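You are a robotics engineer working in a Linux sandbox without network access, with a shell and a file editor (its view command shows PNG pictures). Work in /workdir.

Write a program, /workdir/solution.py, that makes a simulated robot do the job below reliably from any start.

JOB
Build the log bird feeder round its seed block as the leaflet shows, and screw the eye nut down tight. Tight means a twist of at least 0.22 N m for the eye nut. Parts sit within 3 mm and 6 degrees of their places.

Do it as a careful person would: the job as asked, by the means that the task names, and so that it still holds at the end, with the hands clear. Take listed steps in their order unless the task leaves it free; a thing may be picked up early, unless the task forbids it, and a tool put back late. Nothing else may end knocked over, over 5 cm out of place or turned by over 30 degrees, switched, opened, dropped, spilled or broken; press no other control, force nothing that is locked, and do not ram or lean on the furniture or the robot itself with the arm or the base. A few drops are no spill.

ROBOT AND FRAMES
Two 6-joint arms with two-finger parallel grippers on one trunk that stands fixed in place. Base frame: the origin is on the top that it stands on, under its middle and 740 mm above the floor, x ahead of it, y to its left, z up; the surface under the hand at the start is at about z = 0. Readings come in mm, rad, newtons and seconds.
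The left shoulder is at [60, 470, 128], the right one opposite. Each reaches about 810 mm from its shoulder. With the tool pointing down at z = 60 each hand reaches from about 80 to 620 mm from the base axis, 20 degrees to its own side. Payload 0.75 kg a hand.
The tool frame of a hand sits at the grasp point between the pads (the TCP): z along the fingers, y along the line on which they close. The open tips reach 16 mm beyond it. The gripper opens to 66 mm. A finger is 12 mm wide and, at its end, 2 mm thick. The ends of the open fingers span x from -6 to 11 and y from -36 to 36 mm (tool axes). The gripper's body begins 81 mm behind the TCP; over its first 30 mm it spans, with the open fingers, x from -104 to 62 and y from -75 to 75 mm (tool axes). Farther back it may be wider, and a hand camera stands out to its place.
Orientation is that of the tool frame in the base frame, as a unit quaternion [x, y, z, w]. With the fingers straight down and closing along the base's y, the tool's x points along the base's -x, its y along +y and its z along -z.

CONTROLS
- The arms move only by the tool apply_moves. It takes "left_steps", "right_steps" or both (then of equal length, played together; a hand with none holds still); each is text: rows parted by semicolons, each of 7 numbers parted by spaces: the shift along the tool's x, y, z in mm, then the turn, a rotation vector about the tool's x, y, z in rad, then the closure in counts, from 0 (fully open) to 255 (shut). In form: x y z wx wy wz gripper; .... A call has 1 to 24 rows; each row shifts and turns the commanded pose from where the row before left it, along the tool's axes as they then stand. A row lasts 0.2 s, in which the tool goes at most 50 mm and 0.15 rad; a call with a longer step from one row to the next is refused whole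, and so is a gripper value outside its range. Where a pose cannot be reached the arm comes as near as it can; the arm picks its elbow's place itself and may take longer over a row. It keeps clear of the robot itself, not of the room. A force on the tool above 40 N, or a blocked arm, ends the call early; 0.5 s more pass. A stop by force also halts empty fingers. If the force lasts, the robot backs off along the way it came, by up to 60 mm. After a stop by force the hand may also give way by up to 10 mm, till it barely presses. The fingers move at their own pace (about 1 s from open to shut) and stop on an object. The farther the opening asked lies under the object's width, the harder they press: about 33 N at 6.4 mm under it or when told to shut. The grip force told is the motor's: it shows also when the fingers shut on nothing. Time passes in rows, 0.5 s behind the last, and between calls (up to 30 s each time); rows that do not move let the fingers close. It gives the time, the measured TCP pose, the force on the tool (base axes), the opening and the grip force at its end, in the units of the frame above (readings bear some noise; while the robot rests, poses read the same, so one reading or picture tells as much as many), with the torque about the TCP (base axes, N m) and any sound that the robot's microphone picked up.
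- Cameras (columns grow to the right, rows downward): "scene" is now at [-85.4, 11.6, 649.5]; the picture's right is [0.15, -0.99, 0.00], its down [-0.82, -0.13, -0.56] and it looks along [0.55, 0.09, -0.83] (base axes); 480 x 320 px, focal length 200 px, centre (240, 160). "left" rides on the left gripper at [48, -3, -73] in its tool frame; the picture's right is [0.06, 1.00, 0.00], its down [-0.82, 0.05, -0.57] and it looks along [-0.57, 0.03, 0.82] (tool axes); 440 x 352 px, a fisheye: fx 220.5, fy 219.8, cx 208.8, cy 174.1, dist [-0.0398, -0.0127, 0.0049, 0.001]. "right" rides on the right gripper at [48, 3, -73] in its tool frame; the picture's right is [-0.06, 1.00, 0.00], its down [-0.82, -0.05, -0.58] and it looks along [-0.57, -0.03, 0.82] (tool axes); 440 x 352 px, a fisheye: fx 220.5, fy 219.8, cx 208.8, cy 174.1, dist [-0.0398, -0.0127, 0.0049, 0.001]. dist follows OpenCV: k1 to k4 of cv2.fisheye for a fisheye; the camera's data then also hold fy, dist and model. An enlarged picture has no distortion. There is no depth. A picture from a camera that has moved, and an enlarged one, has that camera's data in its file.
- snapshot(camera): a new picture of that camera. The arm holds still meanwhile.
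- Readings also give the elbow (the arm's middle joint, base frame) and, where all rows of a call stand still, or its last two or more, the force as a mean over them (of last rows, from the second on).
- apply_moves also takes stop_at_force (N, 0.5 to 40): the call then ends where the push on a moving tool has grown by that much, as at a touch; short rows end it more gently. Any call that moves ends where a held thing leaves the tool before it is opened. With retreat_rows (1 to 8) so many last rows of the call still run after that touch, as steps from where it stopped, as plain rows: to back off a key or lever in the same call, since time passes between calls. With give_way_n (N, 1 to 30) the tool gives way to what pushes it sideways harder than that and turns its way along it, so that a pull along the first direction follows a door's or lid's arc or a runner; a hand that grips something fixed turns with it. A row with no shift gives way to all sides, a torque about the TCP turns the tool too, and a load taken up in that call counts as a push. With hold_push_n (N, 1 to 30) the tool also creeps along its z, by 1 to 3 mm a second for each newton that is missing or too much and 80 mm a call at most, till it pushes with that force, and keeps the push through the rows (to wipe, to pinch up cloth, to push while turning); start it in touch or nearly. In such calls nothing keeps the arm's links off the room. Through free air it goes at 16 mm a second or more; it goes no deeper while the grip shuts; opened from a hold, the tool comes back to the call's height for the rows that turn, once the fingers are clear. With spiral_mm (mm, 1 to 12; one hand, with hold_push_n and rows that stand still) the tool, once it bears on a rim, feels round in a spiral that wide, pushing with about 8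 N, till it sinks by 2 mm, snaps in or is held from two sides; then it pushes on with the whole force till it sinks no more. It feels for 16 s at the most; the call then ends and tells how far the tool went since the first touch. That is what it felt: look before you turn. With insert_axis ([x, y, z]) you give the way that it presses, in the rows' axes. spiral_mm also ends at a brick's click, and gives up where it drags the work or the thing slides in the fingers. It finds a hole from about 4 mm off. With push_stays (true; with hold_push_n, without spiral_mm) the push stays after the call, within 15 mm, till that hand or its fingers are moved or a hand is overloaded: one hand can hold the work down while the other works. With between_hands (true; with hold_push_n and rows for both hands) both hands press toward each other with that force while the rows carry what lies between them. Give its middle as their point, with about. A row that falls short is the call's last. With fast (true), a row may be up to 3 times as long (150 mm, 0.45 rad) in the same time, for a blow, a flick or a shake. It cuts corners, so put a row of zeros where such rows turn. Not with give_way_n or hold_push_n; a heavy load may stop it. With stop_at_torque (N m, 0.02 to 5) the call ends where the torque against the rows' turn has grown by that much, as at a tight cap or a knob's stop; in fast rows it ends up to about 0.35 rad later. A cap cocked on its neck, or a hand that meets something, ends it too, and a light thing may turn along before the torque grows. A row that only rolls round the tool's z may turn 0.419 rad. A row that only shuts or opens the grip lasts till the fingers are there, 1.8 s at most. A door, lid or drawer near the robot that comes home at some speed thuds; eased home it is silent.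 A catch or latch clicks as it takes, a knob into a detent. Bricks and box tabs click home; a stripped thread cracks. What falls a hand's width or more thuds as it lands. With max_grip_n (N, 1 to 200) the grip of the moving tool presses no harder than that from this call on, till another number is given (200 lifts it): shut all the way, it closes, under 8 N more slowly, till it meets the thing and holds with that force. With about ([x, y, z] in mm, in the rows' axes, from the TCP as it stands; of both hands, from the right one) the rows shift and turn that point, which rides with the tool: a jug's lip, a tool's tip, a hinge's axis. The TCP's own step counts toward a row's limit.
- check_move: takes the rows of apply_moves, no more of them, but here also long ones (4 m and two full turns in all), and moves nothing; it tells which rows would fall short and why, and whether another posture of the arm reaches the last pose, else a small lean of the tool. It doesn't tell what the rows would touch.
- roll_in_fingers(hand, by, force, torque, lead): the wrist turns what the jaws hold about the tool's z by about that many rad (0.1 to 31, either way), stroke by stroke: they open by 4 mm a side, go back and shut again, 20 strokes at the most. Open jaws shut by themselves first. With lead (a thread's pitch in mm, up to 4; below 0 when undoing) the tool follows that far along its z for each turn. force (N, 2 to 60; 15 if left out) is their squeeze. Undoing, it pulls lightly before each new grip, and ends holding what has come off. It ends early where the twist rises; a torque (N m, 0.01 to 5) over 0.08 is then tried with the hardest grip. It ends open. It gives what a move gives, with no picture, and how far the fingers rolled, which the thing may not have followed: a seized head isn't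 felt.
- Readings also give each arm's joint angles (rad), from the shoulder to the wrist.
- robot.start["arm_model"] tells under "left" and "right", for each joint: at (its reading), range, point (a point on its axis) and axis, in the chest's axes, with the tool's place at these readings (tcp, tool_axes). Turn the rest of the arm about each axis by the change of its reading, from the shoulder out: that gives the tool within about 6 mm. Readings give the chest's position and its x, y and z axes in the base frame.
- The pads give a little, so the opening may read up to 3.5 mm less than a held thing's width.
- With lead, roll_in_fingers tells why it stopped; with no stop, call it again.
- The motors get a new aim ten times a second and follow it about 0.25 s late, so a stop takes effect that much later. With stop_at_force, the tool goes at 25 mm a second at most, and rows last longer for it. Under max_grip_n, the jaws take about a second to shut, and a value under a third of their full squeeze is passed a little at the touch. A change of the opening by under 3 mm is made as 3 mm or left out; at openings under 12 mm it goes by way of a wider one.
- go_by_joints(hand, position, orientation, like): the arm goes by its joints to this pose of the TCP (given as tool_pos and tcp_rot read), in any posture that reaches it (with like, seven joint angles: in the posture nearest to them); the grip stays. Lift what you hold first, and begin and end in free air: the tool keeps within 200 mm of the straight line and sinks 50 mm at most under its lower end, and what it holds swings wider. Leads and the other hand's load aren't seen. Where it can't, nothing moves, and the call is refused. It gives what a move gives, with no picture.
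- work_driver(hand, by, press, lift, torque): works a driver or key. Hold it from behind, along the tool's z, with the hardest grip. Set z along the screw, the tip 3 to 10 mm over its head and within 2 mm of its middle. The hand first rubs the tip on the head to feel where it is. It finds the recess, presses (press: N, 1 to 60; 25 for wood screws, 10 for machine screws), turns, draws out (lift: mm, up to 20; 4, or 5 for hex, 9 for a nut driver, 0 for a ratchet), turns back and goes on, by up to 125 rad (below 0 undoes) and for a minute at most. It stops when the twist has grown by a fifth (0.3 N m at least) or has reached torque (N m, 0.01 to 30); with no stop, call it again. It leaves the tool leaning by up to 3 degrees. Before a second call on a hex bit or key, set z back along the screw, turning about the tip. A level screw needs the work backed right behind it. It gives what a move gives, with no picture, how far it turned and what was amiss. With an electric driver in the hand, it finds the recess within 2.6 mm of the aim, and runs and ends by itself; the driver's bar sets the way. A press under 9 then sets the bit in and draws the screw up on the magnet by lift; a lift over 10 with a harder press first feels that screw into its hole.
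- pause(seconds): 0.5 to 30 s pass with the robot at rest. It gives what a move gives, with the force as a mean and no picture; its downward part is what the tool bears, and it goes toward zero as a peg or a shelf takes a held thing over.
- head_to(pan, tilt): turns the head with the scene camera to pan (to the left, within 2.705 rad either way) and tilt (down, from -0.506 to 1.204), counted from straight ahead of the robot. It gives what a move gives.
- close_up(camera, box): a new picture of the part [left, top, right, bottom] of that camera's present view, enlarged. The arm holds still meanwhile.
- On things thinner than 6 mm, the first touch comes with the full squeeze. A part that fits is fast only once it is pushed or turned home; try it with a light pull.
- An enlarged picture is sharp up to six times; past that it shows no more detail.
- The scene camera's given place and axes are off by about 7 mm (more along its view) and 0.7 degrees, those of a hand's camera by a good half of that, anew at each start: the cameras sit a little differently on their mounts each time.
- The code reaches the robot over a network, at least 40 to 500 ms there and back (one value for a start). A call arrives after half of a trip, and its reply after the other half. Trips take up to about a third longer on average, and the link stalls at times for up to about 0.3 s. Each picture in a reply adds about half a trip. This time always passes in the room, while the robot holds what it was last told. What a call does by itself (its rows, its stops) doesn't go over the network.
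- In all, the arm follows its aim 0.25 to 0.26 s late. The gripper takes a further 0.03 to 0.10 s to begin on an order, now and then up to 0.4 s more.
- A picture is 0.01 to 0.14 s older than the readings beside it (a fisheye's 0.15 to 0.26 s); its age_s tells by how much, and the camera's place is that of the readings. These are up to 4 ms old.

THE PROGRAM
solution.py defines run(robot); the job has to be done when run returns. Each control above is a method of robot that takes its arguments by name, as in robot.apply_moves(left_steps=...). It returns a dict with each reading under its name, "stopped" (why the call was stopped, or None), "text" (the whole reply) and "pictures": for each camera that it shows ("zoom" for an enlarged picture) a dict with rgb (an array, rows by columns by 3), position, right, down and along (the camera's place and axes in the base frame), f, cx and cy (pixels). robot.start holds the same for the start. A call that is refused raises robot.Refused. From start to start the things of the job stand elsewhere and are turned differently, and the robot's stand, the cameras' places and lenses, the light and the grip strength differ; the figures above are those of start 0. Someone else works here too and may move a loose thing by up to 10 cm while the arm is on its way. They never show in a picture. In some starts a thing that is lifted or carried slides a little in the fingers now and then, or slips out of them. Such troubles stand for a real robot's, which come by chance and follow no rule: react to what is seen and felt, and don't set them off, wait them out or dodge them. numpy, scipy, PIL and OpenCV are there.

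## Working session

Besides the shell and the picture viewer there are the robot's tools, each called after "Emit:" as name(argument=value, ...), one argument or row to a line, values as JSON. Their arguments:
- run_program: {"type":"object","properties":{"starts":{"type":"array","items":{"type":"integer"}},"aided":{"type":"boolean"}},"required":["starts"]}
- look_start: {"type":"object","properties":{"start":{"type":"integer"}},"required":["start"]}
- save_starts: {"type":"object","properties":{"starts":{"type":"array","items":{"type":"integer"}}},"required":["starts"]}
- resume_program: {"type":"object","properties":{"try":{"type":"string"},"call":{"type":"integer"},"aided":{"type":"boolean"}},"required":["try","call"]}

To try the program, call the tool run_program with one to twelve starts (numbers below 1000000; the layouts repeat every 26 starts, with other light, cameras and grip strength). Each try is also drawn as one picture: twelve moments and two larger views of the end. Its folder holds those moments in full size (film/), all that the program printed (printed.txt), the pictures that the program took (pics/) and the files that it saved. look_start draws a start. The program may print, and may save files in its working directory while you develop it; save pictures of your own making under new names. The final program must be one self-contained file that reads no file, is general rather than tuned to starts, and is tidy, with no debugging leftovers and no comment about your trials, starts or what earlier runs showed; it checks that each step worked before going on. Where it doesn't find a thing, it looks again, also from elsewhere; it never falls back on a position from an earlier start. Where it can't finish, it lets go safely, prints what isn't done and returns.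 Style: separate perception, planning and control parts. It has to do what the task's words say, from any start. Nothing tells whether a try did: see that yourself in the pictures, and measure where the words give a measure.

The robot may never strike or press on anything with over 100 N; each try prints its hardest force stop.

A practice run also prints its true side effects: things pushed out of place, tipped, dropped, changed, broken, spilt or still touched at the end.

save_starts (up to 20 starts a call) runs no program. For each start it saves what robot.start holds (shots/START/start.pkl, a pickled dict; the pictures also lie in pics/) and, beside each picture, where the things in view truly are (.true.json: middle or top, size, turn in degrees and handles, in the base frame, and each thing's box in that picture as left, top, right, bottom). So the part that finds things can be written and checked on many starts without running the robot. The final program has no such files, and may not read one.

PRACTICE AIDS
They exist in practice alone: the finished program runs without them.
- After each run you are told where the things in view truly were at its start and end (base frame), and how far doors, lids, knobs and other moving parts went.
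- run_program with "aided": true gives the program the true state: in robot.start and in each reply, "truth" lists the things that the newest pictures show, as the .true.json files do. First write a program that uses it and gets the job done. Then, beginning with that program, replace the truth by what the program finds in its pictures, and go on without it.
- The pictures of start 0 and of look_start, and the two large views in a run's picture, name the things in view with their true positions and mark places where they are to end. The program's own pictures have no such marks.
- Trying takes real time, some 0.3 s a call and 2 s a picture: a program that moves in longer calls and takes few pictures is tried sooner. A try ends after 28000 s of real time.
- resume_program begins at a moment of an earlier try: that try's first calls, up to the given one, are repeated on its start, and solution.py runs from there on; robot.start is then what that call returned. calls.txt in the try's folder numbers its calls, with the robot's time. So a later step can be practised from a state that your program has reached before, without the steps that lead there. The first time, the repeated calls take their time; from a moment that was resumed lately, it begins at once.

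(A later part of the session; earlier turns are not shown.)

```bash
cd /workdir && cat src/i_looks.py
```

```text
# ======================================================================================
# Perception: looking through the robot's cameras
# ======================================================================================

# The share of a part's outline that shows, how far off its seat it is (1: just too far), and its pose on the floor.
Finding = collections.namedtuple('Finding', 'share askew local')


class Eyes:
    """Takes pictures, and brings the world and the hands into line with them."""

    BARS = (0.72, 0.66, 0.6, 0.52)

    def __init__(self, rig, world):
        self.rig, self.world = rig, world
        self.head = self.wide = None

    def _picture(self, camera, box=None):
        if box is None:
            return self.rig.call('snapshot', camera=camera)['pictures'][camera]
        return self.rig.call('close_up', camera=camera, box=[int(edge) for edge in box])['pictures']['zoom']

    def _close_view(self, name, whole, centre, radius):
        """An enlarged view of a ball of space, from the camera that took the whole view."""
        middle = whole.project(centre)
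        half = max(radius * whole.focal[0] / np.linalg.norm(centre - whole.position), 27)
        half = np.minimum(np.array([1.5 if name == 'scene' else 1, 1]) * int(min(half, 130)), whole.size // 2)
        middle = np.clip(middle, half, whole.size - half).round()
        return View(self._picture(name, [*(middle - half), *(middle + half)]), whole.parent)

    def _panorama(self):
        """Six enlarged pictures of the table, joined into one view."""
        tile = np.array([3, 2]) * min(int(self.wide.focal[0] / 5), 53)
        top = self.wide.project(np.array([760.0, 0, 70]))[1]
        corner = np.clip([self.wide.size[0] / 2 - 1.5 * tile[0], top], 0, self.wide.size - tile * (3, 2)).astype(int)
        rows = [[self._picture('scene', [*(corner + tile * (i, j)), *(corner + tile * (i + 1, j + 1))])
                 for i in range(3)] for j in range(2)]
        joined = np.vstack([np.hstack([picture['rgb'] for picture in row]) for row in rows])
        return View(dict(rows[0][0], rgb=joined), self.head)

    def _robot_in(self, view):
        """The bodies of the robot that may show in a view."""
        own = [arm.palm for arm in self.rig.arms if view.rides_on(arm.hand)]
        return [body for body in self.rig.bodies() if body not in own]

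    def blockers(self, view):
        """All that may hide something from a view."""
        return [self.world.table, *self.world.parts, *self._robot_in(view)]

    def calibrate_hand(self, arm):
        """Find where the hand's camera sits, from the fingertips at several openings.

        For the first, rough fit all that is dark gets one shade, so that only the fingers' outline shows.
        """
        arm.camera.balance(self._picture(arm.side))
        rough, fine = [], []
        for opening in (25.0, 45.0, FULL_OPENING):
            arm.spread(opening)
            picture = self._picture(arm.side, (100, 80, 320, 300))
            dark = np.all(cv2.blur(picture['rgb'], (3, 3)) * arm.camera.gains < 85, axis=2, keepdims=True)
            outlined = dict(picture, rgb=np.where(dark, 45 / arm.camera.gains, picture['rgb']))
            rough.append((View(outlined, arm.camera), arm.tips, arm.roots))
            fine.append((View(picture, arm.camera), arm.tips, arm.roots))
        given, options = arm.camera.local, []
        for x, y in ((0, 0), (5, 0), (-5, 0), (0, 5), (0, -5)):
            arm.camera.local = given
            fit = Fit(rough, {arm.camera: information(4.0, 0.4)})
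            arm.camera.local = shift(x, y) @ given
            share = fit.run((24, 16, 12, 8, 5, 3)).support(*(body for _, tips, _ in rough for body in tips))[0]
            options.append((share, arm.camera.local))
            if share > 0.7:
                break
        arm.camera.local, fit.sights = max(options, key=lambda option: option[0])[1], fine
        fit.run((2, 1, 1))

    def first_survey(self):
        """Find all things from the head; turn it and start anew while one of the fixtures is missing."""
        for pan, tilt in ((0.0, 0.9), (0.1, 0.82), (-0.1, 0.96)):
            self.rig.call('head_to', pan=pan, tilt=tilt)
            self._survey_anew()
            if not any(self.world.lacks(kind) for kind in FIXTURES):
                return
        if self.world.lacks(FLOOR):
            raise Trouble('the feeder floor is not in sight')

    def _survey_anew(self):
        """Set up the head camera by the things that stand on the table, and find the parts."""
        world, picture = self.world, self._picture('scene')
        self.head = Camera(given_pose(picture))
        self.head.balance(picture)
        self.wide = View(picture, self.head)
        view = self._panorama()
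        world.table, world.parts = find_table(self.wide), []
        if not world.discover(view, (RACK, FLOOR), self.rig.bodies(), (0.7, 0.6, 0.5)):
            return
        ahead = self.head.pose[:3, 2]
        along = shift(*(ahead * np.mean([part.position[2] for part in world.parts]) / -ahead[2]))
        for body in (self.head, *world.parts):
            body.pose = along @ body.pose
        self._settle(view, world.parts, [], information(12.0, 0.7))
        world.table = find_table(self.wide)
        world.room = surroundings(world.table)
        for leaflet in world.discover(self.wide, (LEAFLET,), self.rig.bodies(), (0.75, 0.6, 0.4)):
            lower(leaflet, self.head.position, [])
        world.discover(view, KINDS[1:], self.rig.bodies(), self.BARS)
        for tray in world.of(PARTS_TRAY):
            standing = [gable for gable in world.of(GABLE) if gable.pose[2, 2] > 0.9]
            if sum(carry(inverse(tray.pose), gable.position)[1] for gable in standing) > 0:
                tray.pose = tray.pose @ turn(Z, 180)
        self._settle(view, world.of(*KINDS[1:]), world.of(FLOOR, RACK, PARTS_TRAY), information(5.0, 0.5))
        for part in world.of(LOG, GABLE, ROOF):
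            on_rails = abs(part.position[2] - RAIL_TOP - NOTCH_FLAT) < 1.2
            part.sure = part.pose[2, 2] > 0.9 and (part.kind is ROOF or on_rails)

    def _settle(self, view, parts, grounds, head_belief=None):
        """Put these parts down on the grounds, and fit them (and perhaps the head camera) to a view."""
        for part in sorted(parts, key=lambda part: part.kind not in FIXTURES):
            lower(part, view.position, grounds)
        free = {part: rest_belief(part.kind) for part in parts}
        if head_belief is not None:
            free[self.head] = head_belief
        return Fit([(view, parts, self.blockers(view))], free).run((4.0, 2.0, 1.5))

    def _discover(self, view, kinds, bars):
        """Add and return the lacking parts of these kinds that a view shows, and still shows once they are put down."""
        world = self.world
        grounds = [part for part in world.parts if part.sure and part.kind is not LEAFLET]
        found = world.discover(view, kinds, self._robot_in(view), bars)
        fit = found and self._settle(view, found, grounds)
        false = [part for part in found
                 if weighed(fit.support(part)) < part.kind.bar - 0.1 or not on_table(world.table, part)]
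        world.parts = [part for part in world.parts if part not in false]
        return [part for part in found if part not in false]

    def survey(self):
        """From the head: follow the feeder if it has moved, forget what has gone and find what is lacking."""
        world, view = self.world, self._panorama()
        parts, feeder = world.loose(), world.feeder()
        free = {part: rest_belief(part.kind, 0.05, 3.0, 3.0) for part in (*parts, world.floor)}
        free[self.head] = information(2.5, 0.2)
        traced = [*parts, *feeder, *world.of(RACK, PARTS_TRAY)]
        fit = Fit([(view, traced, self.blockers(view))], free).run((4.0, 2.0, 1.5))
        gone = [part for part in parts
                if fit.support(part)[0] < part.kind.bar and fit.support(part)[1] > 0.8 * part.kind.size]
        share = fit.support(*feeder)[0]
        fit.undo([part for part in parts if apart(part.local, fit.belief[part])[0] < 5])
        for part in gone:
            world.forget(part)
        if share < 0.55:
            self._follow_feeder(view, share)
        self._discover(view, [kind for kind in KINDS if kind not in FIXTURES], self.BARS)
        world.stale = False

    def _follow_feeder(self, view, share):
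        """Seek the feeder round its last place; take the new place if more of its outline shows there."""
        feeder, blockers = self.world.feeder(), self.blockers(view)
        floor, before = feeder[0], feeder[0].pose
        floor.pose = best_slide(view, feeder, blockers, before, 112.0, 90.0)[0]
        fit = Fit([(view, feeder, blockers)], {floor: rest_belief(FLOOR)}).run((6.0, 3.0, 1.5))
        if fit.support(*feeder)[0] < share + 0.05:
            floor.pose = before

    def explore(self, arm, kind, place):
        """From the hand: find parts of a kind round a place, anew unless one is clearly as it was thought to be."""
        for part in self.world.loose(kind):
            if not part.sure and np.linalg.norm(part.middle - place) < 30:
                if kind is NUT:
                    self.world.forget(part)
                elif self._confirm(arm, part, 0.68):
                    return
        self.look(arm)
        for part in self._discover(View(self._picture(arm.side), arm.camera), [kind], self.BARS[-1:] * 2):
            if np.linalg.norm(part.middle - place) < 50 + kind.size / 4:
                self._confirm(arm, part, kind.bar + 0.05)

    def _confirm(self, arm, part, bar):
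        """Look closely at a part. It becomes sure if such a share of its outline shows, and is forgotten if not."""
        part.sure = self.look(arm, part, close=(part.middle, 0.6 * part.kind.size + 15), variants=part.mix_ups) > bar
        if not part.sure:
            self.world.forget(part)
        return part.sure

    def judge(self, arm, part):
        """Look at a part of the feeder, which becomes sure if it clearly sits right; return what was found."""
        seat, kind = part.local, part.kind
        variants = [turn(Z, angle) for angle in range(20, 180, 20)] if kind is NUT else ()
        share = self.look(arm, part, close=(part.middle, 45.0) if kind in (COLLAR, NUT) else None, variants=variants)
        found, askew = part.local, 0.0
        if kind is not NUT:
            error, part.local = offset(found, seat), seat
            askew = max(np.linalg.norm(error[:2]) / 2.7, abs(error[2]) / (2.5 + kind.drop),
                        np.linalg.norm(error[3:]) / (5 * DEG))
        part.sure = share > 0.45 and askew < 0.85
        return Finding(share, askew, found)

    def _sight(self, view):
        """The parts that lie in a view, with all that may hide them."""
        parts = [part for part in self.world.parts if part.kind is not LEAFLET
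                 and view.shows(view.project(carry(part.pose, part.kind.dots))).any()]
        return view, parts, self.blockers(view)

    def _belief(self, part):
        """How firmly a part that is being worked on is taken to be where it was."""
        if part.parent is None:
            return rest_belief(part.kind, slip=4.0, swing=4.0, tilt=3.0 if part.pose[2, 2] > 0.98 else 6.0)
        if part.parent is not self.world.floor:
            return information((1.5, 0.5, 1.5), (1.5, 3.0, 1.5), part.parent.pose)
        return information((0.3, 0.3, 1.0), (0.2, 0.2, 10.0)) if part.kind is NUT else information(2.0, 3.0)

    def look(self, arm, target=None, close=None, helper=None, head=None, variants=()):
        """Fit the hand, what it holds, the feeder and the target to new pictures.

        Returns the share of the target's outline that shows, or without a target that of all things.
        close and head are balls (centre, radius) to enlarge in the hand's and the head's camera; helper
        is the other arm, whose camera then looks too; variants are other turns that the target may have.
        With the floor as the target, the roof and the collar are fitted anew in their play round the rod.
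        """
        world, arms = self.world, [arm, helper] if helper else [arm]
        wholes = [View(self._picture(each.side), each.camera) for each in arms]
        closes = [self._close_view(each.side, whole, *close) for each, whole in zip(arms, wholes) if close]
        sights = [self._sight(view) for view in wholes + closes]
        from_head = [self._sight(self._close_view('scene', self.wide, *head))] if head else []
        seen = list(dict.fromkeys(part for _, parts, _ in sights + from_head for part in parts))
        worked = [part for part in seen if part is target or any(part is each.held for each in self.rig.arms)]
        others = [part for part in world.loose() if part in seen and part is not target]
        free = {each.hand: np.linalg.inv(each.drift.doubt(each.joints)) for each in arms}
        free.update({part: information(2.0, 2.0) for part in others})
        free[world.floor] = information((2.0, 2.0, 0.1), (0.1, 0.1, 0.7))
        laid = [part for part in world.feeder()
                if part in seen and part is not target and part.kind in (SEED_BLOCK, LOG, GABLE)]
        free.update({part: information((0.8, 0.8, 0.2), (0.2, 0.2, 0.8)) for part in laid})
        free.update({part: self._belief(part) for part in worked})
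        if target is world.floor:
            free.update({part: information(1.5, 2.0) for part in world.feeder() if part.kind in (ROOF, COLLAR)})
        if head:
            free[self.head] = information(2.5, 0.2)
        for each, whole in zip(arms, wholes):
            self._swing_hand(each, whole, seen)
        fit = Fit(sights + from_head, free).run((8.0, 4.0, 2.0, 1.2))
        supports, (share, length) = {part: fit.support(part) for part in seen}, fit.support(*seen)
        fit.undo(others + laid + [self.head] * bool(head))
        if share < 0.38 and length > 200:
            fit.undo(free)
            arm.drift.misses += 1
            raise Trouble(f'the {arm.side} camera does not show things where they should be')
        for each in arms:
            each.drift.learn(each.joints, each.hand.pose, fit.covariance_of(each.hand))
        for part in others:
            if part.sure and supports[part][0] < 0.25 and supports[part][1] > 200:
                part.sure, world.stale = False, True
        for part in worked:
            if part.kind in (LOG, GABLE) and part.parent:
                supports[part] = self._find_notches(sights, part, part.parent.pose @ fit.belief[part])
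            if part.kind not in FIXTURES:
                supports[part] = self._reconsider(sights, part, supports[part], variants if part is target else ())
            if part.kind is LOG:
                mend_roll(sights, part, 0.05 if close else 0.2)
        if arm.held in seen and supports[arm.held][0] < arm.held.kind.bar / 1.5 and supports[arm.held][1] > 200:
            raise Trouble(f'the {arm.held.kind.name} has shifted in the fingers')
        return weighed(supports.get(target, (0.0, 0.0)), 250.0 if close else 100.0) if target else share

    def _swing_hand(self, arm, view, seen):
        """Where the hand's lean is in much doubt, find it roughly by the colours."""
        doubt = np.sqrt(np.diag(arm.drift.doubt(arm.joints))[3:].sum()) / DEG
        resting = [part for part in seen if not part.rides_on(arm.hand)]
        if doubt > 1.5 and resting:
            wrist = carry(arm.hand.pose, -150 * Z)
            swing_into_place([view], arm.hand, wrist, resting, self.blockers(view), min(2.5 * doubt, 7.0))

    def _find_notches(self, sights, part, before):
        """A log's outline hardly shows where it is lengthwise: try it at several places along its former one."""
        starts = [before @ shift(x=along) for along in (0, -3, 3, -6, 6)]
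        return best_fit(sights, part, [*starts, part.pose], self._belief(part), (2.0, 1.2))

    def _reconsider(self, sights, part, support, variants):
        """Try a fitted part also where it may have slid or been pushed to, and in other turns; return its support."""
        starts = [part.pose] + [part.pose @ variant for variant in variants]
        held = part.parent not in (None, self.world.floor)
        frame = part.parent.pose @ turn(X, 90) if held else pose(part.middle)
        if part.kind is NUT and held and support[0] < 0.68:
            slips = [shift(x, y) @ turn(Z, angle) for x in (0, -4, 4) for y in (0, -4, 4) for angle in (0, -12, 12)]
            starts = frame @ slips @ inverse(frame) @ part.pose
            return best_fit(sights, part, starts, self._belief(part), (12.0, 6.0, 3.0, 1.2))
        if part.kind is not NUT and (part.parent is not self.world.floor or part.kind.mouth is None):
            view, _, blockers = sights[0]
            reach, degrees = (15.0, 12.0) if support[0] > 0.5 else (24.0, 48.0)
            elsewhere, gain = best_slide(view, [part], blockers, frame, reach, degrees)
            starts += [elsewhere] if gain > 0.05 else []
        return best_fit(sights, part, starts, self._belief(part)) if len(starts) > 1 else support
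```

```bash
cd /workdir && cat src/j_hands.py
```

```text
# ======================================================================================
# Control: handling the parts
# ======================================================================================

HARDEST = 200.0
TIGHT = 0.3


class Hands:
    """What the hands do with the parts, each step guided and checked by looks or by feel."""

    def __init__(self, rig, world, eyes):
        self.rig, self.world, self.eyes = rig, world, eyes
        self.gauges = {arm: TwistGauge() for arm in rig.arms}
        self.random = np.random.default_rng(0)

    def obstacles(self):
        """The surroundings, and the parts that no hand holds."""
        held = [arm.held for arm in self.rig.arms]
        return [body for body in (self.world.room, *self.world.parts) if body not in held]

    def space(self, arm, but=None):
        """The room that all things, but perhaps one, leave to an arm."""
        other = self.rig.other(arm)
        return Space([body for body in (*self.obstacles(), *other.bodies, other.held) if body not in (None, but)])

    def need_room(self, arm, goal, opening, but=None):
        """Make sure that there is still room for a hand at its goal, which a look may have changed."""
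        if clearance(arm.link, arm.drift.posture(goal)[None], opening, self.space(arm, but))[0] < -2:
            raise Trouble(f'there is no room for the {arm.side} hand')

    @staticmethod
    def rest_pose(arm):
        return tool_at((300, np.sign(arm.link.shoulder[1]) * 480, 290))

    def park(self, arm):
        if apart(arm.hand.pose, self.rest_pose(arm))[0] > 40:
            arm.travel(self.rest_pose(arm), self.space(arm))

    def back_off(self, arm):
        arm.glide(arm.hand.pose @ shift(z=-BACK_OFF))
        self.withdraw(arm)

    def withdraw(self, arm):
        """Draw a hand straight out from among things: upward if it holds a part, else backward."""
        if arm.held and arm.held.kind is NUT and apart(arm.held.pose, self.world.floor.pose @ shift(z=ROD_TOP))[0] < 6:
            self.leave_if_caught(arm)
        space = self.space(arm)
        if not arm.held and arm.closure == SHUT:
            arm.spread(arm.opening + 12)
        for _ in range(10 if arm.held else 2):
            goal = shift(z=25) @ arm.hand.pose if arm.held else arm.hand.pose @ shift(z=-20)
            posture, cost = strain(arm.link, goal)
            now, then = clearance(arm.link, np.array([arm.joints, posture]), arm.opening, space, arm.load())
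            blocked = then < min(now - 3, 0) or not np.isfinite(cost) or jumps([arm.joints, posture])
            if blocked or now > (6 if arm.held else 15):
                return
            arm.glide(goal, pace=8.0, free=False)

    def orient(self, arm):
        """Learn anew where a hand truly is, from an overview; take another one unless it shows things clearly."""
        side = np.sign(arm.link.shoulder[1])
        overviews = [(400, 300, -10, -30), (430, 260, 0, -55), (380, 330, -15, -10)]
        for x, y, lean, toward in overviews + overviews[:1]:
            arm.drift.forget()
            arm.travel(tool_at((x, side * y, 230), lean, side * toward), self.space(arm))
            with contextlib.suppress(Trouble):
                if self.eyes.look(arm) > 0.68:
                    return

    def view(self, place, distance, part=None):
        """Bring an empty hand's camera so near to a place, where perhaps a part lies; return the arm."""
        blockers = [body for body in self.obstacles() if body is not part]
        plan = plan_view(self.rig.arms, place, distance, Space(self.obstacles()), blockers, self.random)
        if plan is None:
            return None
        arm, goal = plan
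        self.park(self.rig.other(arm))
        arm.travel(goal, self.space(arm))
        arm.spread(FULL_OPENING)
        return arm

    def approach(self, arm, station, **sights):
        """Go to a station near things; where the hand's place there is in doubt, look from farther back first."""
        for back in (130.0, 70.0):
            doubt = arm.drift.doubt(arm.drift.posture(station))
            if np.sqrt(np.trace(doubt[:3, :3])) > back / 14:
                stops = [shift(z=up) @ station @ shift(z=up - back) for up in (0, back / 2, back)]
                costs = stance_costs(arm.link, np.array([stops]), arm.opening, self.space(arm))
                if np.isfinite(costs.min()):
                    arm.travel(stops[np.argmin(costs)], self.space(arm))
                    self.eyes.look(arm, **sights)
        arm.travel(station, self.space(arm))

    def close_on(self, grip, helper=None, sink=0.0, force=None):
        """Bring the fingers round a part, guided by the hand's camera, and close them."""
        arm, part, tool = grip.arm, grip.part, grip.tool
        part.sure = False
        arm.spread(grip.width + (10 if helper else 12))
        self.approach(arm, part.pose @ tool @ shift(z=-BACK_OFF), helper=helper)
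        for _ in range(3):
            close = (part.middle, 45.0) if part.kind in (COLLAR, NUT) else None
            if self.eyes.look(arm, part, close=close, helper=helper) < part.kind.bar:
                raise Trouble(f'the {part.kind.name} is not where it was')
            self.need_room(arm, part.pose @ tool, arm.opening, part)
            station = part.pose @ tool @ shift(z=-BACK_OFF)
            distance, angle = apart(station, arm.hand.pose)
            if distance < 7 and angle < 5:
                break
            arm.travel(station, self.space(arm))
        arm.glide(part.pose @ tool @ shift(z=-14), within=2.0)
        arm.glide(part.pose @ tool, within=1.3)
        if sink:
            arm.glide(shift(z=-sink) @ part.pose @ tool, pace=4.0, free=False)
        arm.squeeze(force or part.kind.squeeze)
        if abs(arm.opening + 1.5 - grip.width) > 4:
            raise Trouble(f'the fingers have not closed on the {part.kind.name}')
        part.attach(arm.hand)
        arm.held, arm.width, part.sure = part, grip.width, True

    def take(self, grip):
        arm = grip.arm
        self.park(self.rig.other(arm))
        self.close_on(grip, sink=3.0 * (grip.part.kind is COLLAR and grip.part.pose[2, 2] > 0))
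        arm.glide(shift(z=25) @ arm.hand.pose)
        self.withdraw(arm)

    def leave(self, arm, parent, local, room):
        """Let go of the held part, which then has this pose, opening by so much; and back off."""
        part = arm.held
        part.parent, part.local = parent, local
        arm.let_go(room)
        self.back_off(arm)
        return part

    def put_down(self, arm, place):
        """Lay the held part on a level top, in this pose."""
        place_in_air = shift(z=arm.held.kind.drop) @ place
        self.approach(arm, shift(z=25) @ place_in_air @ inverse(arm.held.local))
        with contextlib.suppress(Trouble):
            self.eyes.look(arm)
        arm.glide(shift(z=-3) @ place_in_air @ inverse(arm.held.local), pace=5.0, free=False)
        arm.held.sure = False
        self.leave(arm, None, place, 10)

    def pinch(self, grip):
        """Lift the collar by its cone, which slides out of a firm grip; a light one holds it, if not every time."""
        arm, collar = grip.arm, grip.part
        for _ in range(8):
            self.close_on(grip, sink=4.0, force=4.0)
            stood = collar.pose
            with contextlib.suppress(Slip):
                arm.glide(shift(z=13) @ arm.hand.pose, pace=3.0, free=False)
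                if arm.opening > 24:
                    return
                arm.glide(stood @ inverse(collar.local), pace=3.0, free=False)
            collar.parent, collar.local, arm.held = None, stood, None
        raise Trouble('the collar slides out of the fingers')

    def perch(self, collar):
        """Set the collar on a rail that is narrower than it, so that the fingers can reach past its rim."""
        plan = plan_perch(self.rig.arms, collar, rail_spots(self.world), Space(self.obstacles()))
        if plan is None:
            raise Trouble('there is no way to take the collar to a rail')
        grip, place = plan
        arm = grip.arm
        self.park(self.rig.other(arm))
        self.pinch(grip)
        arm.travel(shift(z=13) @ place @ inverse(collar.local), self.space(arm), pace=12.0)
        rail = min(self.world.of(PARTS_TRAY, RACK), key=lambda part: apart(part.pose, place)[0])
        place = inverse(rail.pose) @ place
        self.eyes.look(arm, rail)
        arm.glide(shift(z=3) @ rail.pose @ place @ inverse(collar.local), pace=4.0, within=1.2)
        self.leave(arm, None, pose((*collar.position[:2], RAIL_TOP)), 12)

    def hand_over(self, giver, place, grip):
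        """Hold the part at this place in the air, and have the other hand take it."""
        self.park(grip.arm)
        giver.travel(place @ inverse(giver.held.local), self.space(giver))
        self.eyes.look(giver)
        self.close_on(grip._replace(part=giver.held), giver)
        giver.let_go(10)
        self.back_off(giver)
        self.park(giver)

    def lose(self, arm):
        """Note that the held part has slipped: perhaps onto its seat, else to somewhere else."""
        part, arm.held, floor = arm.held, None, self.world.floor
        kind, seats = self.world.open_steps()[0]
        below = [seat for seat in seats if np.linalg.norm((part.pose - floor.pose @ seat)[:2, 3]) < 10]
        if below and kind is part.kind:
            part.parent, part.local, part.sure = floor, below[0], False
        else:
            self.world.forget(part)

    def hover(self, arm, seat, height):
        return shift(z=height) @ self.world.floor.pose @ seat @ inverse(arm.held.local)

    def misfit(self, arm, seat, marks):
        """How far the marks of the held part are from their places."""
        return carry(arm.held.pose, marks) - carry(self.world.floor.pose @ seat, marks)

    def align(self, arm, seat, height, marks, within, **sights):
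        """Look and correct, till the marks of the held part are within so many mm of straight above their places."""
        for _ in range(5):
            self.eyes.look(arm, **sights)
            error = self.misfit(arm, seat, marks)
            if np.linalg.norm(error[:, :2], axis=1).max() < within and np.abs(error[:, 2] - height).max() < 2.0:
                return
            arm.settle(self.hover(arm, seat, height), 0.7 * within, carry(arm.held.local, marks))

    def release(self, arm, seat, helper=None):
        """Leave the held part on its seat, and see whether it sits right."""
        arm.held.sure = False
        self.eyes.judge(helper or arm, self.leave(arm, self.world.floor, seat, 7))

    def lead(self, arm, place, depth):
        """The shift, in the floor's frame, that a dip by so many mm takes back at this place."""
        floor = self.world.floor.pose
        return shift(*(-depth * arm.swerve((floor @ place)[:3, 3]) @ floor[:3, :3]))

    def sink(self, arm, seat, marks, beyond):
        """Dip the held part so many mm beyond its seat; tell how high over it the part has stayed."""
        arm.dip(self.misfit(arm, seat, marks)[:, 2].mean() + beyond)
        return self.misfit(arm, seat, marks)[:, 2].mean()

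    def lay(self, arm, seat):
        """Lay the held log or gable into the notches, anew while it stays high, and leave the wall upright."""
        part, marks = arm.held, [(-NOTCH_AT, 0, 0), (NOTCH_AT, 0, 0)]
        self.approach(arm, self.hover(arm, seat, 25))
        self.eyes.look(arm)
        self.need_room(arm, self.hover(arm, seat, 0), arm.width + 7)
        aim = self.lead(arm, seat, 6.0) @ seat
        for _ in range(3):
            arm.glide(self.hover(arm, aim, 8))
            self.align(arm, aim, 8, marks, 1.0)
            home = self.sink(arm, seat, marks, 2.0) < 1.0 or self.sink(arm, seat, marks, 5.0) < 1.8
            if home:
                break
        arm.settle(self.hover(arm, seat, 0), 1.9, carry(part.local, marks))
        self.release(arm, seat)
        part.sure = part.sure and home

    def watch(self, arm, seat):
        """Bring the other hand's camera to where it sees the held part come onto its seat; return that arm or None."""
        helper, is_nut = self.rig.other(arm), arm.held.kind is NUT
        angles = np.linspace(0, FIRST_TURN, 3 if is_nut else 1)
        seated = [self.hover(arm, seat @ turn(Z, -angle), 0) for angle in angles]
        stations = (arm.hand.pose, *seated, seated[-1] @ shift(z=-BACK_OFF))
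        busy = [body for station in stations for body in arm.bodies_at(station, arm.opening)]
        height, distance = (ROD_TOP + 3, 170.0) if is_nut else (130.0, 260.0)
        space, place = Space([*self.obstacles(), *busy, arm.held]), carry(self.world.floor.pose, height * Z)
        across = is_nut * unit(place - arm.camera.position)
        plan = plan_view([helper], place, distance, space, busy, self.random, 62.0, across)
        if plan:
            helper.travel(plan[1], self.space(helper))
            helper.spread(FULL_OPENING)
        return plan and helper

    def sight_rod(self, arm, above, rod, helper):
        """From beside a station above it, look past the held part at the tip of the rod."""
        aside = np.maximum(arm.camera.pose[:3, 1], (-1, -1, 0))
        stations = np.array([shift(*(aside * distance)) @ above for distance in (25, 15, 0)])
        costs = stance_costs(arm.link, stations[None], arm.opening, self.space(arm))
        arm.glide(stations[np.argmax(np.isfinite(costs))])
        for _ in range(2):
            self.eyes.look(arm, self.world.floor, close=(rod - 5 * Z, 35.0), helper=helper)

    def entries(self, arm, seat, depth):
        """Set the held part's hole on the tip of the rod and lower it by about so much, again and again.

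        Each time, this yields the sights that guide it: for the roof and the nut, the other hand
        watches. After two misses the aim is varied in a widening spiral.
        """
        kind, floor = arm.held.kind, self.world.floor
        top, mouth, rod = entry_height(kind, seat), [kind.mouth * Z], carry(floor.pose, ROD_TOP * Z)
        self.approach(arm, self.hover(arm, seat, top + 15))
        helper = self.watch(arm, seat) if kind in (ROOF, NUT) else None
        self.eyes.look(arm, helper=helper, head=(rod - 90 * Z, 150.0))
        close = {ROOF: (rod - 80 * Z, 125.0), COLLAR: (rod, 40.0), NUT: (rod + 8 * Z, 40.0)}.get(kind)
        sights = dict(helper=helper, head=(rod - 20 * Z, 110.0), close=close)
        self.need_room(arm, self.hover(arm, seat, kind.drop), arm.width + 7)
        lead = self.lead(arm, shift(z=ROD_TOP), 3.0)
        for attempt in range(8):
            if attempt and not np.isfinite(strain(arm.link, self.hover(arm, seat, top))[1]):
                break
            if kind in (COLLAR, NUT) and attempt % 3 == 0:
                self.sight_rod(arm, self.hover(arm, seat, top + 15), rod, helper)
            scatter = rotation(2.4 * attempt * Z)[0] * (attempt > 1) * (0.6 + 0.2 * attempt)
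            aim = shift(*scatter) @ lead @ seat
            arm.glide(self.hover(arm, aim, top + 3))
            self.align(arm, aim, top + 3, mouth, 0.5, **sights)
            self.sink(arm, seat, mouth, depth + 3 - top)
            yield sights
        raise Trouble(f'the {kind.name} does not go over the rod')

    def thread(self, arm, seat):
        """Lower the held part down the rod onto its seat."""
        kind, top = arm.held.kind, entry_height(arm.held.kind, seat)
        for sights in self.entries(arm, seat, 6.0):
            self.eyes.look(arm, **sights)
            error = self.misfit(arm, seat, [kind.mouth * Z])[0]
            if error[2] < top - 3 and np.linalg.norm(error[:2]) < 5:
                break
            arm.dip(error[2] - top - 5)
        for height in np.linspace(top, 12, int(top / 50) + 1)[1:]:
            arm.glide(self.hover(arm, seat, height), pace=10.0, free=False)
            self.eyes.look(arm)
        arm.glide(self.hover(arm, seat, kind.drop), pace=4.0, free=False)
        self.release(arm, seat, sights['helper'])

    def start_nut(self, arm, seat):
        """Set the nut on the rod and give it its first turn, till the thread has caught."""
        for _ in self.entries(arm, seat, 2.0):
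            start, axis = self.hover(arm, seat, -5), self.world.floor.pose
            span = free_turn(arm.link, start, axis, FIRST_TURN, 2 * FIRST_TURN, self.space(arm))
            arm.trace(clockwise(start, axis, np.linspace(0, span, 30)), free=False)
            if self.leave_if_caught(arm):
                return

    def leave_if_caught(self, arm):
        """Pull lightly at the held nut, and leave it on the rod if it does not come up; tell whether it is left."""
        height = arm.held.position[2]
        arm.dip(-14.0)
        if arm.held.position[2] < height + 4.5:
            arm.dip(0.0)
            self.leave_nut(arm, ROD_TOP - 2)
        return not arm.held

    def leave_nut(self, arm, height):
        floor = self.world.floor
        angle = heading((inverse(floor.pose) @ arm.held.pose)[:3, 0])
        self.leave(arm, floor, shift(z=height) @ turn(Z, angle), 15)

    def stroke(self, nut):
        """Turn the nut on by one hand's stroke, bearing down so that the feeder stays; tell whether it is tight."""
        plan = plan_stroke(self.rig.arms, nut, Space([body for body in self.obstacles() if body is not nut]))
        if plan is None:
            raise Trouble('no hand reaches the eye nut')
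        grip, span = plan
        arm, gauge = grip.arm, self.gauges[grip.arm]
        self.park(self.rig.other(arm))
        self.close_on(grip, force=HARDEST)
        start, axis, height = arm.hand.pose, pose(nut.position), (inverse(self.world.floor.pose) @ nut.pose)[2, 3]
        span, angle, twists = free_turn(arm.link, start, axis, 9, span, self.space(arm)), 0.0, [0.0, 0.0]
        try:
            while angle < span and min(twists[-2:]) < TIGHT:
                loaded = twists[-1] > TIGHT / 2
                step = (span - angle) / np.ceil((span - angle) / (12 if loaded else 26))
                arm.bear_down(30.0 if loaded else 20.0)
                arm.trace(clockwise(start, axis, angle + np.linspace(0, step, 8)[1:]), pace=30.0, free=False)
                angle = round(angle + step, 3)
                twists.append(gauge.twist(arm.hand.pose, arm.torque))
            arm.bear_down(0.0)
        finally:
            self.leave_nut(arm, height - angle / 360)
        return min(twists[-2:]) >= TIGHT
```

```bash
cd /workdir && cat src/k_job.py src/b_tkinds.py
```

```text
# ======================================================================================
# The job
# ======================================================================================

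class Job:
    """Works through the leaflet's steps by what is known of the world, and recovers from troubles."""

    TRIES, STROKES = 12, 70

    def __init__(self, robot):
        self.rig, self.world = Rig(robot), World()
        self.eyes = Eyes(self.rig, self.world)
        self.hands = Hands(self.rig, self.world, self.eyes)
        self.tries, self.relaid = collections.Counter(), collections.Counter()
        self.upset, self.tight_strokes = False, 0

    def stage(self):
        """How many seats are still empty."""
        return sum(len(seats) for _, seats in self.world.open_steps())

    def holder(self):
        return next((arm for arm in self.rig.arms if arm.held), None)

    def done(self):
        """The nut is tight down on the collar; if it stands higher, it has to feel tight twice."""
        if self.stage() or not self.tight_strokes:
            return False
        return self.tight_strokes > 1 or self.world.of(NUT)[0].local[2, 3] < NUT_DOWN + 3

    def work(self):
        while not self.done() and self.tries[self.stage()] < (self.TRIES if self.stage() else self.STROKES):
            self.tries[self.stage()] += 1
            self.attempt(self.advance)

    def attempt(self, action, *arguments):
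        """Do something; a trouble is told and noted, for the next round to deal with."""
        try:
            action(*arguments)
        except (Trouble, ValueError) as trouble:
            print(f'Trouble: {trouble}')
            self.upset = True
            if isinstance(trouble, Slip) and trouble.arm.held:
                self.hands.lose(trouble.arm)

    def advance(self):
        """Put the next part in its place, or give the nut a stroke."""
        world = self.world
        if world.floor is None:
            self.begin()
        if self.upset:
            self.recover()
        if world.stale:
            self.survey()
        for arm in self.rig.arms:
            if arm.drift.lost:
                self.hands.orient(arm)
        while not self.holder() and not all(part.sure for part in world.feeder()):
            self.check(next(part for part in world.feeder() if not part.sure))
        if not self.stage():
            self.tight_strokes = self.tight_strokes + 1 if self.hands.stroke(world.of(NUT)[0]) else 0
            return
        kind, seats = world.open_steps()[0]
        if self.holder() and (self.holder().held.kind is not kind or self.tries[self.stage()] % 3 == 0):
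            self.set_aside(self.holder())
        seat = max(seats, key=lambda seat: self.planner(kind, seat).hardness) if len(seats) > 1 else seats[0]
        self.deliver(self.holder() or self.fetch(kind, seat), seat)

    def begin(self):
        """Raise both hands out of the head camera's view, set up the cameras and find the parts."""
        for arm in self.rig.arms:
            if not arm.aim_known:
                arm.follow((arm.joints - 0.22 * np.eye(6)[1])[None], free=False)
                arm.renew_aim(self.hands.rest_pose(arm))
            self.eyes.calibrate_hand(arm)
        self.eyes.first_survey()

    def recover(self):
        """Get the hands clear. What they may have disturbed has to be looked at again."""
        world = self.world
        nearest = min(np.linalg.norm((arm.hand.position - world.floor.position)[:2]) for arm in self.rig.arms)
        if nearest < 150 and not self.holder():
            world.doubt_top()
        self.upset, world.stale = False, True
        for arm in sorted(self.rig.arms, key=lambda arm: bool(arm.held)):
            self.hands.withdraw(arm)

    def survey(self):
        for arm in sorted(self.rig.arms, key=lambda arm: bool(arm.held)):
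            self.hands.park(arm)
        self.eyes.survey()

    def check(self, part):
        """Look at a part of the feeder from a few sides. If askew it is to be laid again; if gone, to be sought."""
        findings = []
        while len(findings) < 3 and not part.sure:
            arm = self.hands.view(part.middle, near(part.kind), part)
            findings.append(self.eyes.judge(arm, part) if arm else Finding(0.4, 0.0, part.local))
        if part.sure:
            return
        clear = (finding for finding in findings if finding.share >= min(part.kind.bar + 0.08, 0.4))
        findings = sorted(clear, key=lambda finding: finding.askew)
        if not findings:
            self.world.forget(part)
            self.world.doubt_top()
        elif findings[len(findings) // 2].askew > 1 and self.relaid[self.stage()] < 3:
            self.relaid[self.stage()] += 1
            part.parent, part.local = None, self.world.floor.pose @ findings[len(findings) // 2].local
        part.sure = True

    def locate(self, kind):
        """Look about till a loose part of this kind is known, and all such have been seen well."""
        world, places, surveyed = self.world, search_places(self.world, kind), False
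        for _ in range(30):
            doubtful = [part for part in world.loose(kind) if not part.sure]
            if doubtful:
                self.explore(kind, doubtful[0].middle, near(kind), doubtful[0])
            elif world.loose(kind):
                return
            elif not surveyed:
                self.survey()
                surveyed = True
            elif places:
                self.explore(kind, places.pop(0), 210.0)
        raise Trouble(f'no {kind.name} is to be found')

    def explore(self, kind, place, distance, part=None):
        arm = self.hands.view(place, distance, part)
        if arm:
            self.eyes.explore(arm, kind, place)
        elif part:
            self.world.forget(part)

    def planner(self, kind, seat):
        retry = max(self.tries[self.stage()] - 1, 0)
        return Planner(self.rig.arms, self.hands.obstacles(), kind, self.world.floor.pose @ seat, retry)

    def fetch(self, kind, seat):
        """Take up a part for this seat, first one that lies on the feeder; return the arm."""
        world = self.world
        self.locate(kind)
        parts = [part for part in world.loose(kind) if np.linalg.norm((part.middle - world.floor.position)[:2]) < 80]
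        parts = parts or world.loose(kind)
        if kind is COLLAR and parts[0].pose[2, 2] > 0.9 and parts[0].position[2] < RAIL_TOP - 3:
            self.hands.perch(parts[0])
        planner = self.planner(kind, seat)
        grip = planner.taking(parts) or planner.lifting(parts)
        if grip is None:
            parts[0].sure = False
            if self.tries[self.stage()] > 1:
                self.make_room(parts[0])
            raise Trouble(f'no hand can take the {kind.name}')
        self.hands.take(grip)
        return grip.arm

    def make_room(self, part):
        """Move the nearest of the loose parts round this one to somewhere else."""
        def gap(other):
            return other.shape.distance(carry(inverse(other.pose) @ part.pose, part.kind.dots)).min()

        for other in sorted((other for other in self.world.loose() if other is not part and gap(other) < 80), key=gap):
            grip = self.planner(other.kind, inverse(self.world.floor.pose) @ other.pose).lifting([other])
            if grip:
                self.hands.take(grip)
                self.set_aside(grip.arm, avoid=[elbow_room(part)])
                return

    def deliver(self, arm, seat):
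        """Seat the held part, handing it over first where that helps; lay it down if its grip does not allow that."""
        kind = arm.held.kind
        planner = self.planner(kind, seat)
        cost, place = planner.held_seating(arm)
        if cost > planner.HAND_OVER + planner.hardness:
            meeting = planner.meeting(arm, inverse(arm.held.local)[None], np.array([arm.width]), np.zeros(1))
            if meeting and meeting[2].cost < cost:
                self.hands.hand_over(arm, *meeting[1:])
                arm = meeting[2].arm
                cost, place = planner.held_seating(arm)
        if not np.isfinite(cost):
            self.set_aside(arm, planner)
            return
        self.hands.park(self.rig.other(arm))
        put = self.hands.start_nut if kind is NUT else self.hands.lay if kind.mouth is None else self.hands.thread
        put(arm, seat @ inverse(planner.seat) @ place)

    def set_aside(self, arm, planner=None, avoid=()):
        """Lay the held part down; given a planner, if possible so that there is a way from there to its seat."""
        kind = arm.held.kind
        for rests in (kind.lyings, hanging_poses(arm)):
            places = resting_places(arm, rests, self.world.table, [*self.hands.obstacles(), *avoid], self.hands.random)
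            if len(places):
                break
        else:
            raise Trouble(f'there is no place to lay the {kind.name} down')
        self.hands.park(self.rig.other(arm))
        useful = (place for place in places if planner and planner.taking([Part(kind, place)]))
        self.hands.put_down(arm, next(useful, places[0]))

    def finish(self):
        """Lay down what is still held, take the hands clear and tell how things stand."""
        for arm in self.rig.arms if self.world.floor else ():
            self.attempt(self.hands.withdraw, arm)
            for _ in range(3):
                if arm.held:
                    self.attempt(self.set_aside, arm)
            self.attempt(self.hands.park, arm)
        lacking = [f'{len(seats)} x {kind.name}' for kind, seats in self.world.open_steps()]
        if self.done():
            print('The feeder is built and the eye nut is tight.')
        elif lacking:
            print(f'Not done. Still to be put in place: {", ".join(lacking)}; then the eye nut has to be tightened.')
        else:
            print('Not done: the eye nut is not tight.')


def run(robot):
    job = Job(robot)
    try:
        job.work()
    finally:
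        job.finish()
# ======================================================================================
# The kinds of parts: where they belong, how they can lie, and how they can be held
# ======================================================================================

TIPS = {side: fingertip_shape(side) for side in (-1, 1)}
ROOTS = {side: finger_root_shape(side) for side in (-1, 1)}
PALM, LIMB = palm_shape(), limb_shape()
PAD_X = 3.3
FULL_OPENING = 66.0


def grasp(point, pitch, flip, depth, yaw=0.0, roll=0.0):
    """A tool pose that closes along y on a point, leaning toward +x by pitch.

    The fingertips reach depth beyond the point. With flip 0 the camera is on the upper side.
    """
    return (shift(*point) @ turn(Z, yaw) @ turn(X, roll) @ turn(Y, 180 + pitch) @ turn(Z, flip)
            @ shift(x=-PAD_X, z=depth - TIP_Z))


class Kind:
    """What all parts of one kind share.

    count: how many there are; rests: the ways it can lie, and wobble: by how many degrees they
    may be off; alike: the turns that leave it looking the same; seated: those that its seat
    allows; grasps: rows of tool pose, width between the fingers and cost; squeeze: the grip force;
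    mouth: the height at which the rod enters it; drop: from how high over its place it is let go;
    looks: the shape that it is recognised by; mix_ups: the turns that are hard to tell from afar;
    bar: the share of its outline that a picture has to bear out where it is expected.
    """

    def __init__(self, name, shape, count=1, rests=(), wobble=0.05, alike=(np.eye(4),), seated=None,
                 grasps=(), squeeze=20.0, mouth=None, drop=0.0, looks=None, mix_ups=(), bar=0.45):
        self.name, self.shape, self.count, self.wobble, self.squeeze = name, shape, count, wobble, squeeze
        self.mouth, self.drop, self.looks, self.mix_ups, self.bar = mouth, drop, looks or shape, mix_ups, bar
        grounded = [shift(z=-carry(rest, shape.corners)[:, 2].min()) @ rest for rest in rests]
        self.rests = np.array(grounded or [np.eye(4)])
        self.alike = np.array(alike)
        self.lyings = (self.rests[:, None] @ self.alike).reshape(-1, 4, 4)
        self.seated = self.alike if seated is None else np.array(seated)
        self.tools, self.widths, self.costs = (np.array([row[k] for row in grasps]) for k in range(3))
        self.centre, self.size = (shape.low + shape.high) / 2, np.max(shape.high - shape.low)
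        self.dots = shape.dots(np.clip(self.size / 14, 4, 10))


def spins(count):
    return [turn(Z, 360 * k / count) for k in range(count)]


def either_way_up(turns):
    return turns + [t @ turn(X, 180) for t in turns]


def log_grasps():
    return [(grasp((along, 0, 0), pitch, flip, depth, roll=roll), 22.0,
             (along / 32) ** 2 + (roll / 25) ** 2 + (pitch / 50) ** 2 + (9 - depth) / 4)
            for along in (0, 12, 22, 30, 60) for pitch in (-30, -15, 0, 15, 25, 32, 39, 46, 54)
            for roll in (-50, -40, -30, -20, -10, 0, 10, 20, 30, 40, 50) for flip in (0, 180) for depth in (5, 8)]


def gable_grasps():
    by_faces = [(grasp((along, 0, 25 - 0.2 * along), pitch, flip, 7), 12.0, (along / 20) ** 2 + (pitch / 50) ** 2)
                for along in (0, 12, 24) for pitch in range(-60, 61, 6) for flip in (0, 180)]
    by_peak = [(grasp((0, 0, 19.5), pitch, flip, 3, roll=roll), 60.0, 4.0 + (pitch / 20) ** 2)
               for roll in (-90, -84, 84, 90) for pitch in range(-30, 31, 10) for flip in (0, 180)]
    return by_faces + by_peak


def seed_grasps():
    return [(grasp((0, 0, height), pitch, flip, depth), 54.0, ((pitch - 60) / 30) ** 2 + (9 - depth) / 4 + height / 40)
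            for height in (0, 12, 24) for pitch in range(42, 91, 6) for flip in (0, 180) for depth in (5, 9)]


def roof_grasps():
    return [(grasp((along, 0, -10), pitch, flip, 6), 22.0, (along / 25) ** 2 + (pitch / 60) ** 2)
            for along in (0, 12, 24, 40) for pitch in range(24, 85, 6) for flip in (0, 180)]


def collar_grasps():
    """By the rim, with the fingertips reaching past it."""
    from_above = [(shift(x=-2.5) @ grasp((0, 0, 5 * np.sin(pitch * DEG) - 3.5), pitch, flip, 0), 27.0,
                   ((pitch - 30) / 20) ** 2)
                  for pitch in range(20, 56, 5) for flip in (0, 180)]
    from_below = [(grasp((0, 0, 2), pitch, flip, 2), 27.0, 3.0) for pitch in (150, 165, 180) for flip in (0, 180)]
    return from_above + from_below


def collar_pinches():
    """By the cone, where the collar stands on a flat top."""
    return np.array([shift(x=-4) @ grasp((0, 0, 5 * np.sin(pitch * DEG) + 3), pitch, flip, 0)
                     for pitch in range(10, 41, 5) for flip in (0, 180)])


def nut_grasps():
    by_boss = [(grasp((0, 0, 4.5), pitch, flip, depth, yaw=yaw), 18.0,
                0.5 + (6 - depth) / 3 + (max(pitch - 85, 0) / 25) ** 2)
               for yaw in (-90, 90) for pitch in range(70, 131, 6) for flip in (0, 180) for depth in (3, 6)]
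    by_ring = [(grasp((0, 0, RING_Z), pitch, flip, depth), 7.0, ((pitch - 35) / 30) ** 2 + (10 - depth) / 8)
               for pitch in range(20, 71, 5) for flip in (0, 180) for depth in (0, 10)]
    return by_boss + by_ring


UPRIGHT = np.eye(4)
FLOOR = Kind('floor', floor_shape(), alike=spins(2))
RACK = Kind('log rack', rack_shape(), alike=spins(2), looks=rack_shape(loaded=True))
PARTS_TRAY = Kind('tray', tray_shape())
LEAFLET = Kind('leaflet', leaflet_shape())
SEED_BLOCK = Kind('seed block', seed_shape(), 1, [UPRIGHT, turn(X, 90)], 4.0, either_way_up(spins(36)),
                  grasps=seed_grasps(), squeeze=12.0, mouth=-SEED_HALF)
LOG = Kind('log', log_shape(), 10, [UPRIGHT], 3.0, either_way_up(spins(2)), grasps=log_grasps())
GABLE = Kind('gable', gable_shape(), 2, [UPRIGHT, turn(X, 96)], 5.0, spins(2), grasps=gable_grasps())
ROOF = Kind('roof', roof_shape(), 1, [UPRIGHT], 5.0, spins(2), grasps=roof_grasps(), squeeze=30.0, mouth=-RIDGE_H)
COLLAR = Kind('collar', collar_shape(), 1, [UPRIGHT, turn(X, 180), turn(X, 108.4)], 4.0, spins(36),
              grasps=collar_grasps(), squeeze=15.0, mouth=0.0, drop=8.0, mix_ups=[shift(z=COLLAR_H) @ turn(X, 180)])
NUT = Kind('eye nut', nut_shape(), 1, [UPRIGHT, turn(X, 100)], 10.0, spins(2), seated=spins(60), grasps=nut_grasps(),
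           squeeze=30.0, mouth=0.0, bar=0.25)
KINDS = (LEAFLET, RACK, FLOOR, GABLE, ROOF, PARTS_TRAY, SEED_BLOCK, LOG, COLLAR, NUT)
FIXTURES = (LEAFLET, FLOOR, PARTS_TRAY, RACK)


def assembly():
    """The leaflet's steps: each a kind of part and its seats in the floor's frame."""
    steps = [(SEED_BLOCK, [shift(z=FLOOR_TOP + SEED_HALF + 1)])]
    for layer in range(1, 7):
        height = SILL_Z + 2 * NOTCH_FLAT * layer
        seats = [turn(Z, 90 * (layer % 2)) @ shift(0, side * NOTCH_AT, height) for side in (-1, 1)]
        steps.append((LOG if layer < 6 else GABLE, seats))
    ridge = height + GABLE_TOP + 23.0
    return steps + [(ROOF, [shift(z=ridge) @ turn(Z, 90)]), (COLLAR, [shift(z=ridge)]), (NUT, [shift(z=ROD_TOP)])]


STEPS = assembly()
NUT_DOWN = STEPS[-2][1][0][2, 3] + COLLAR_H
```

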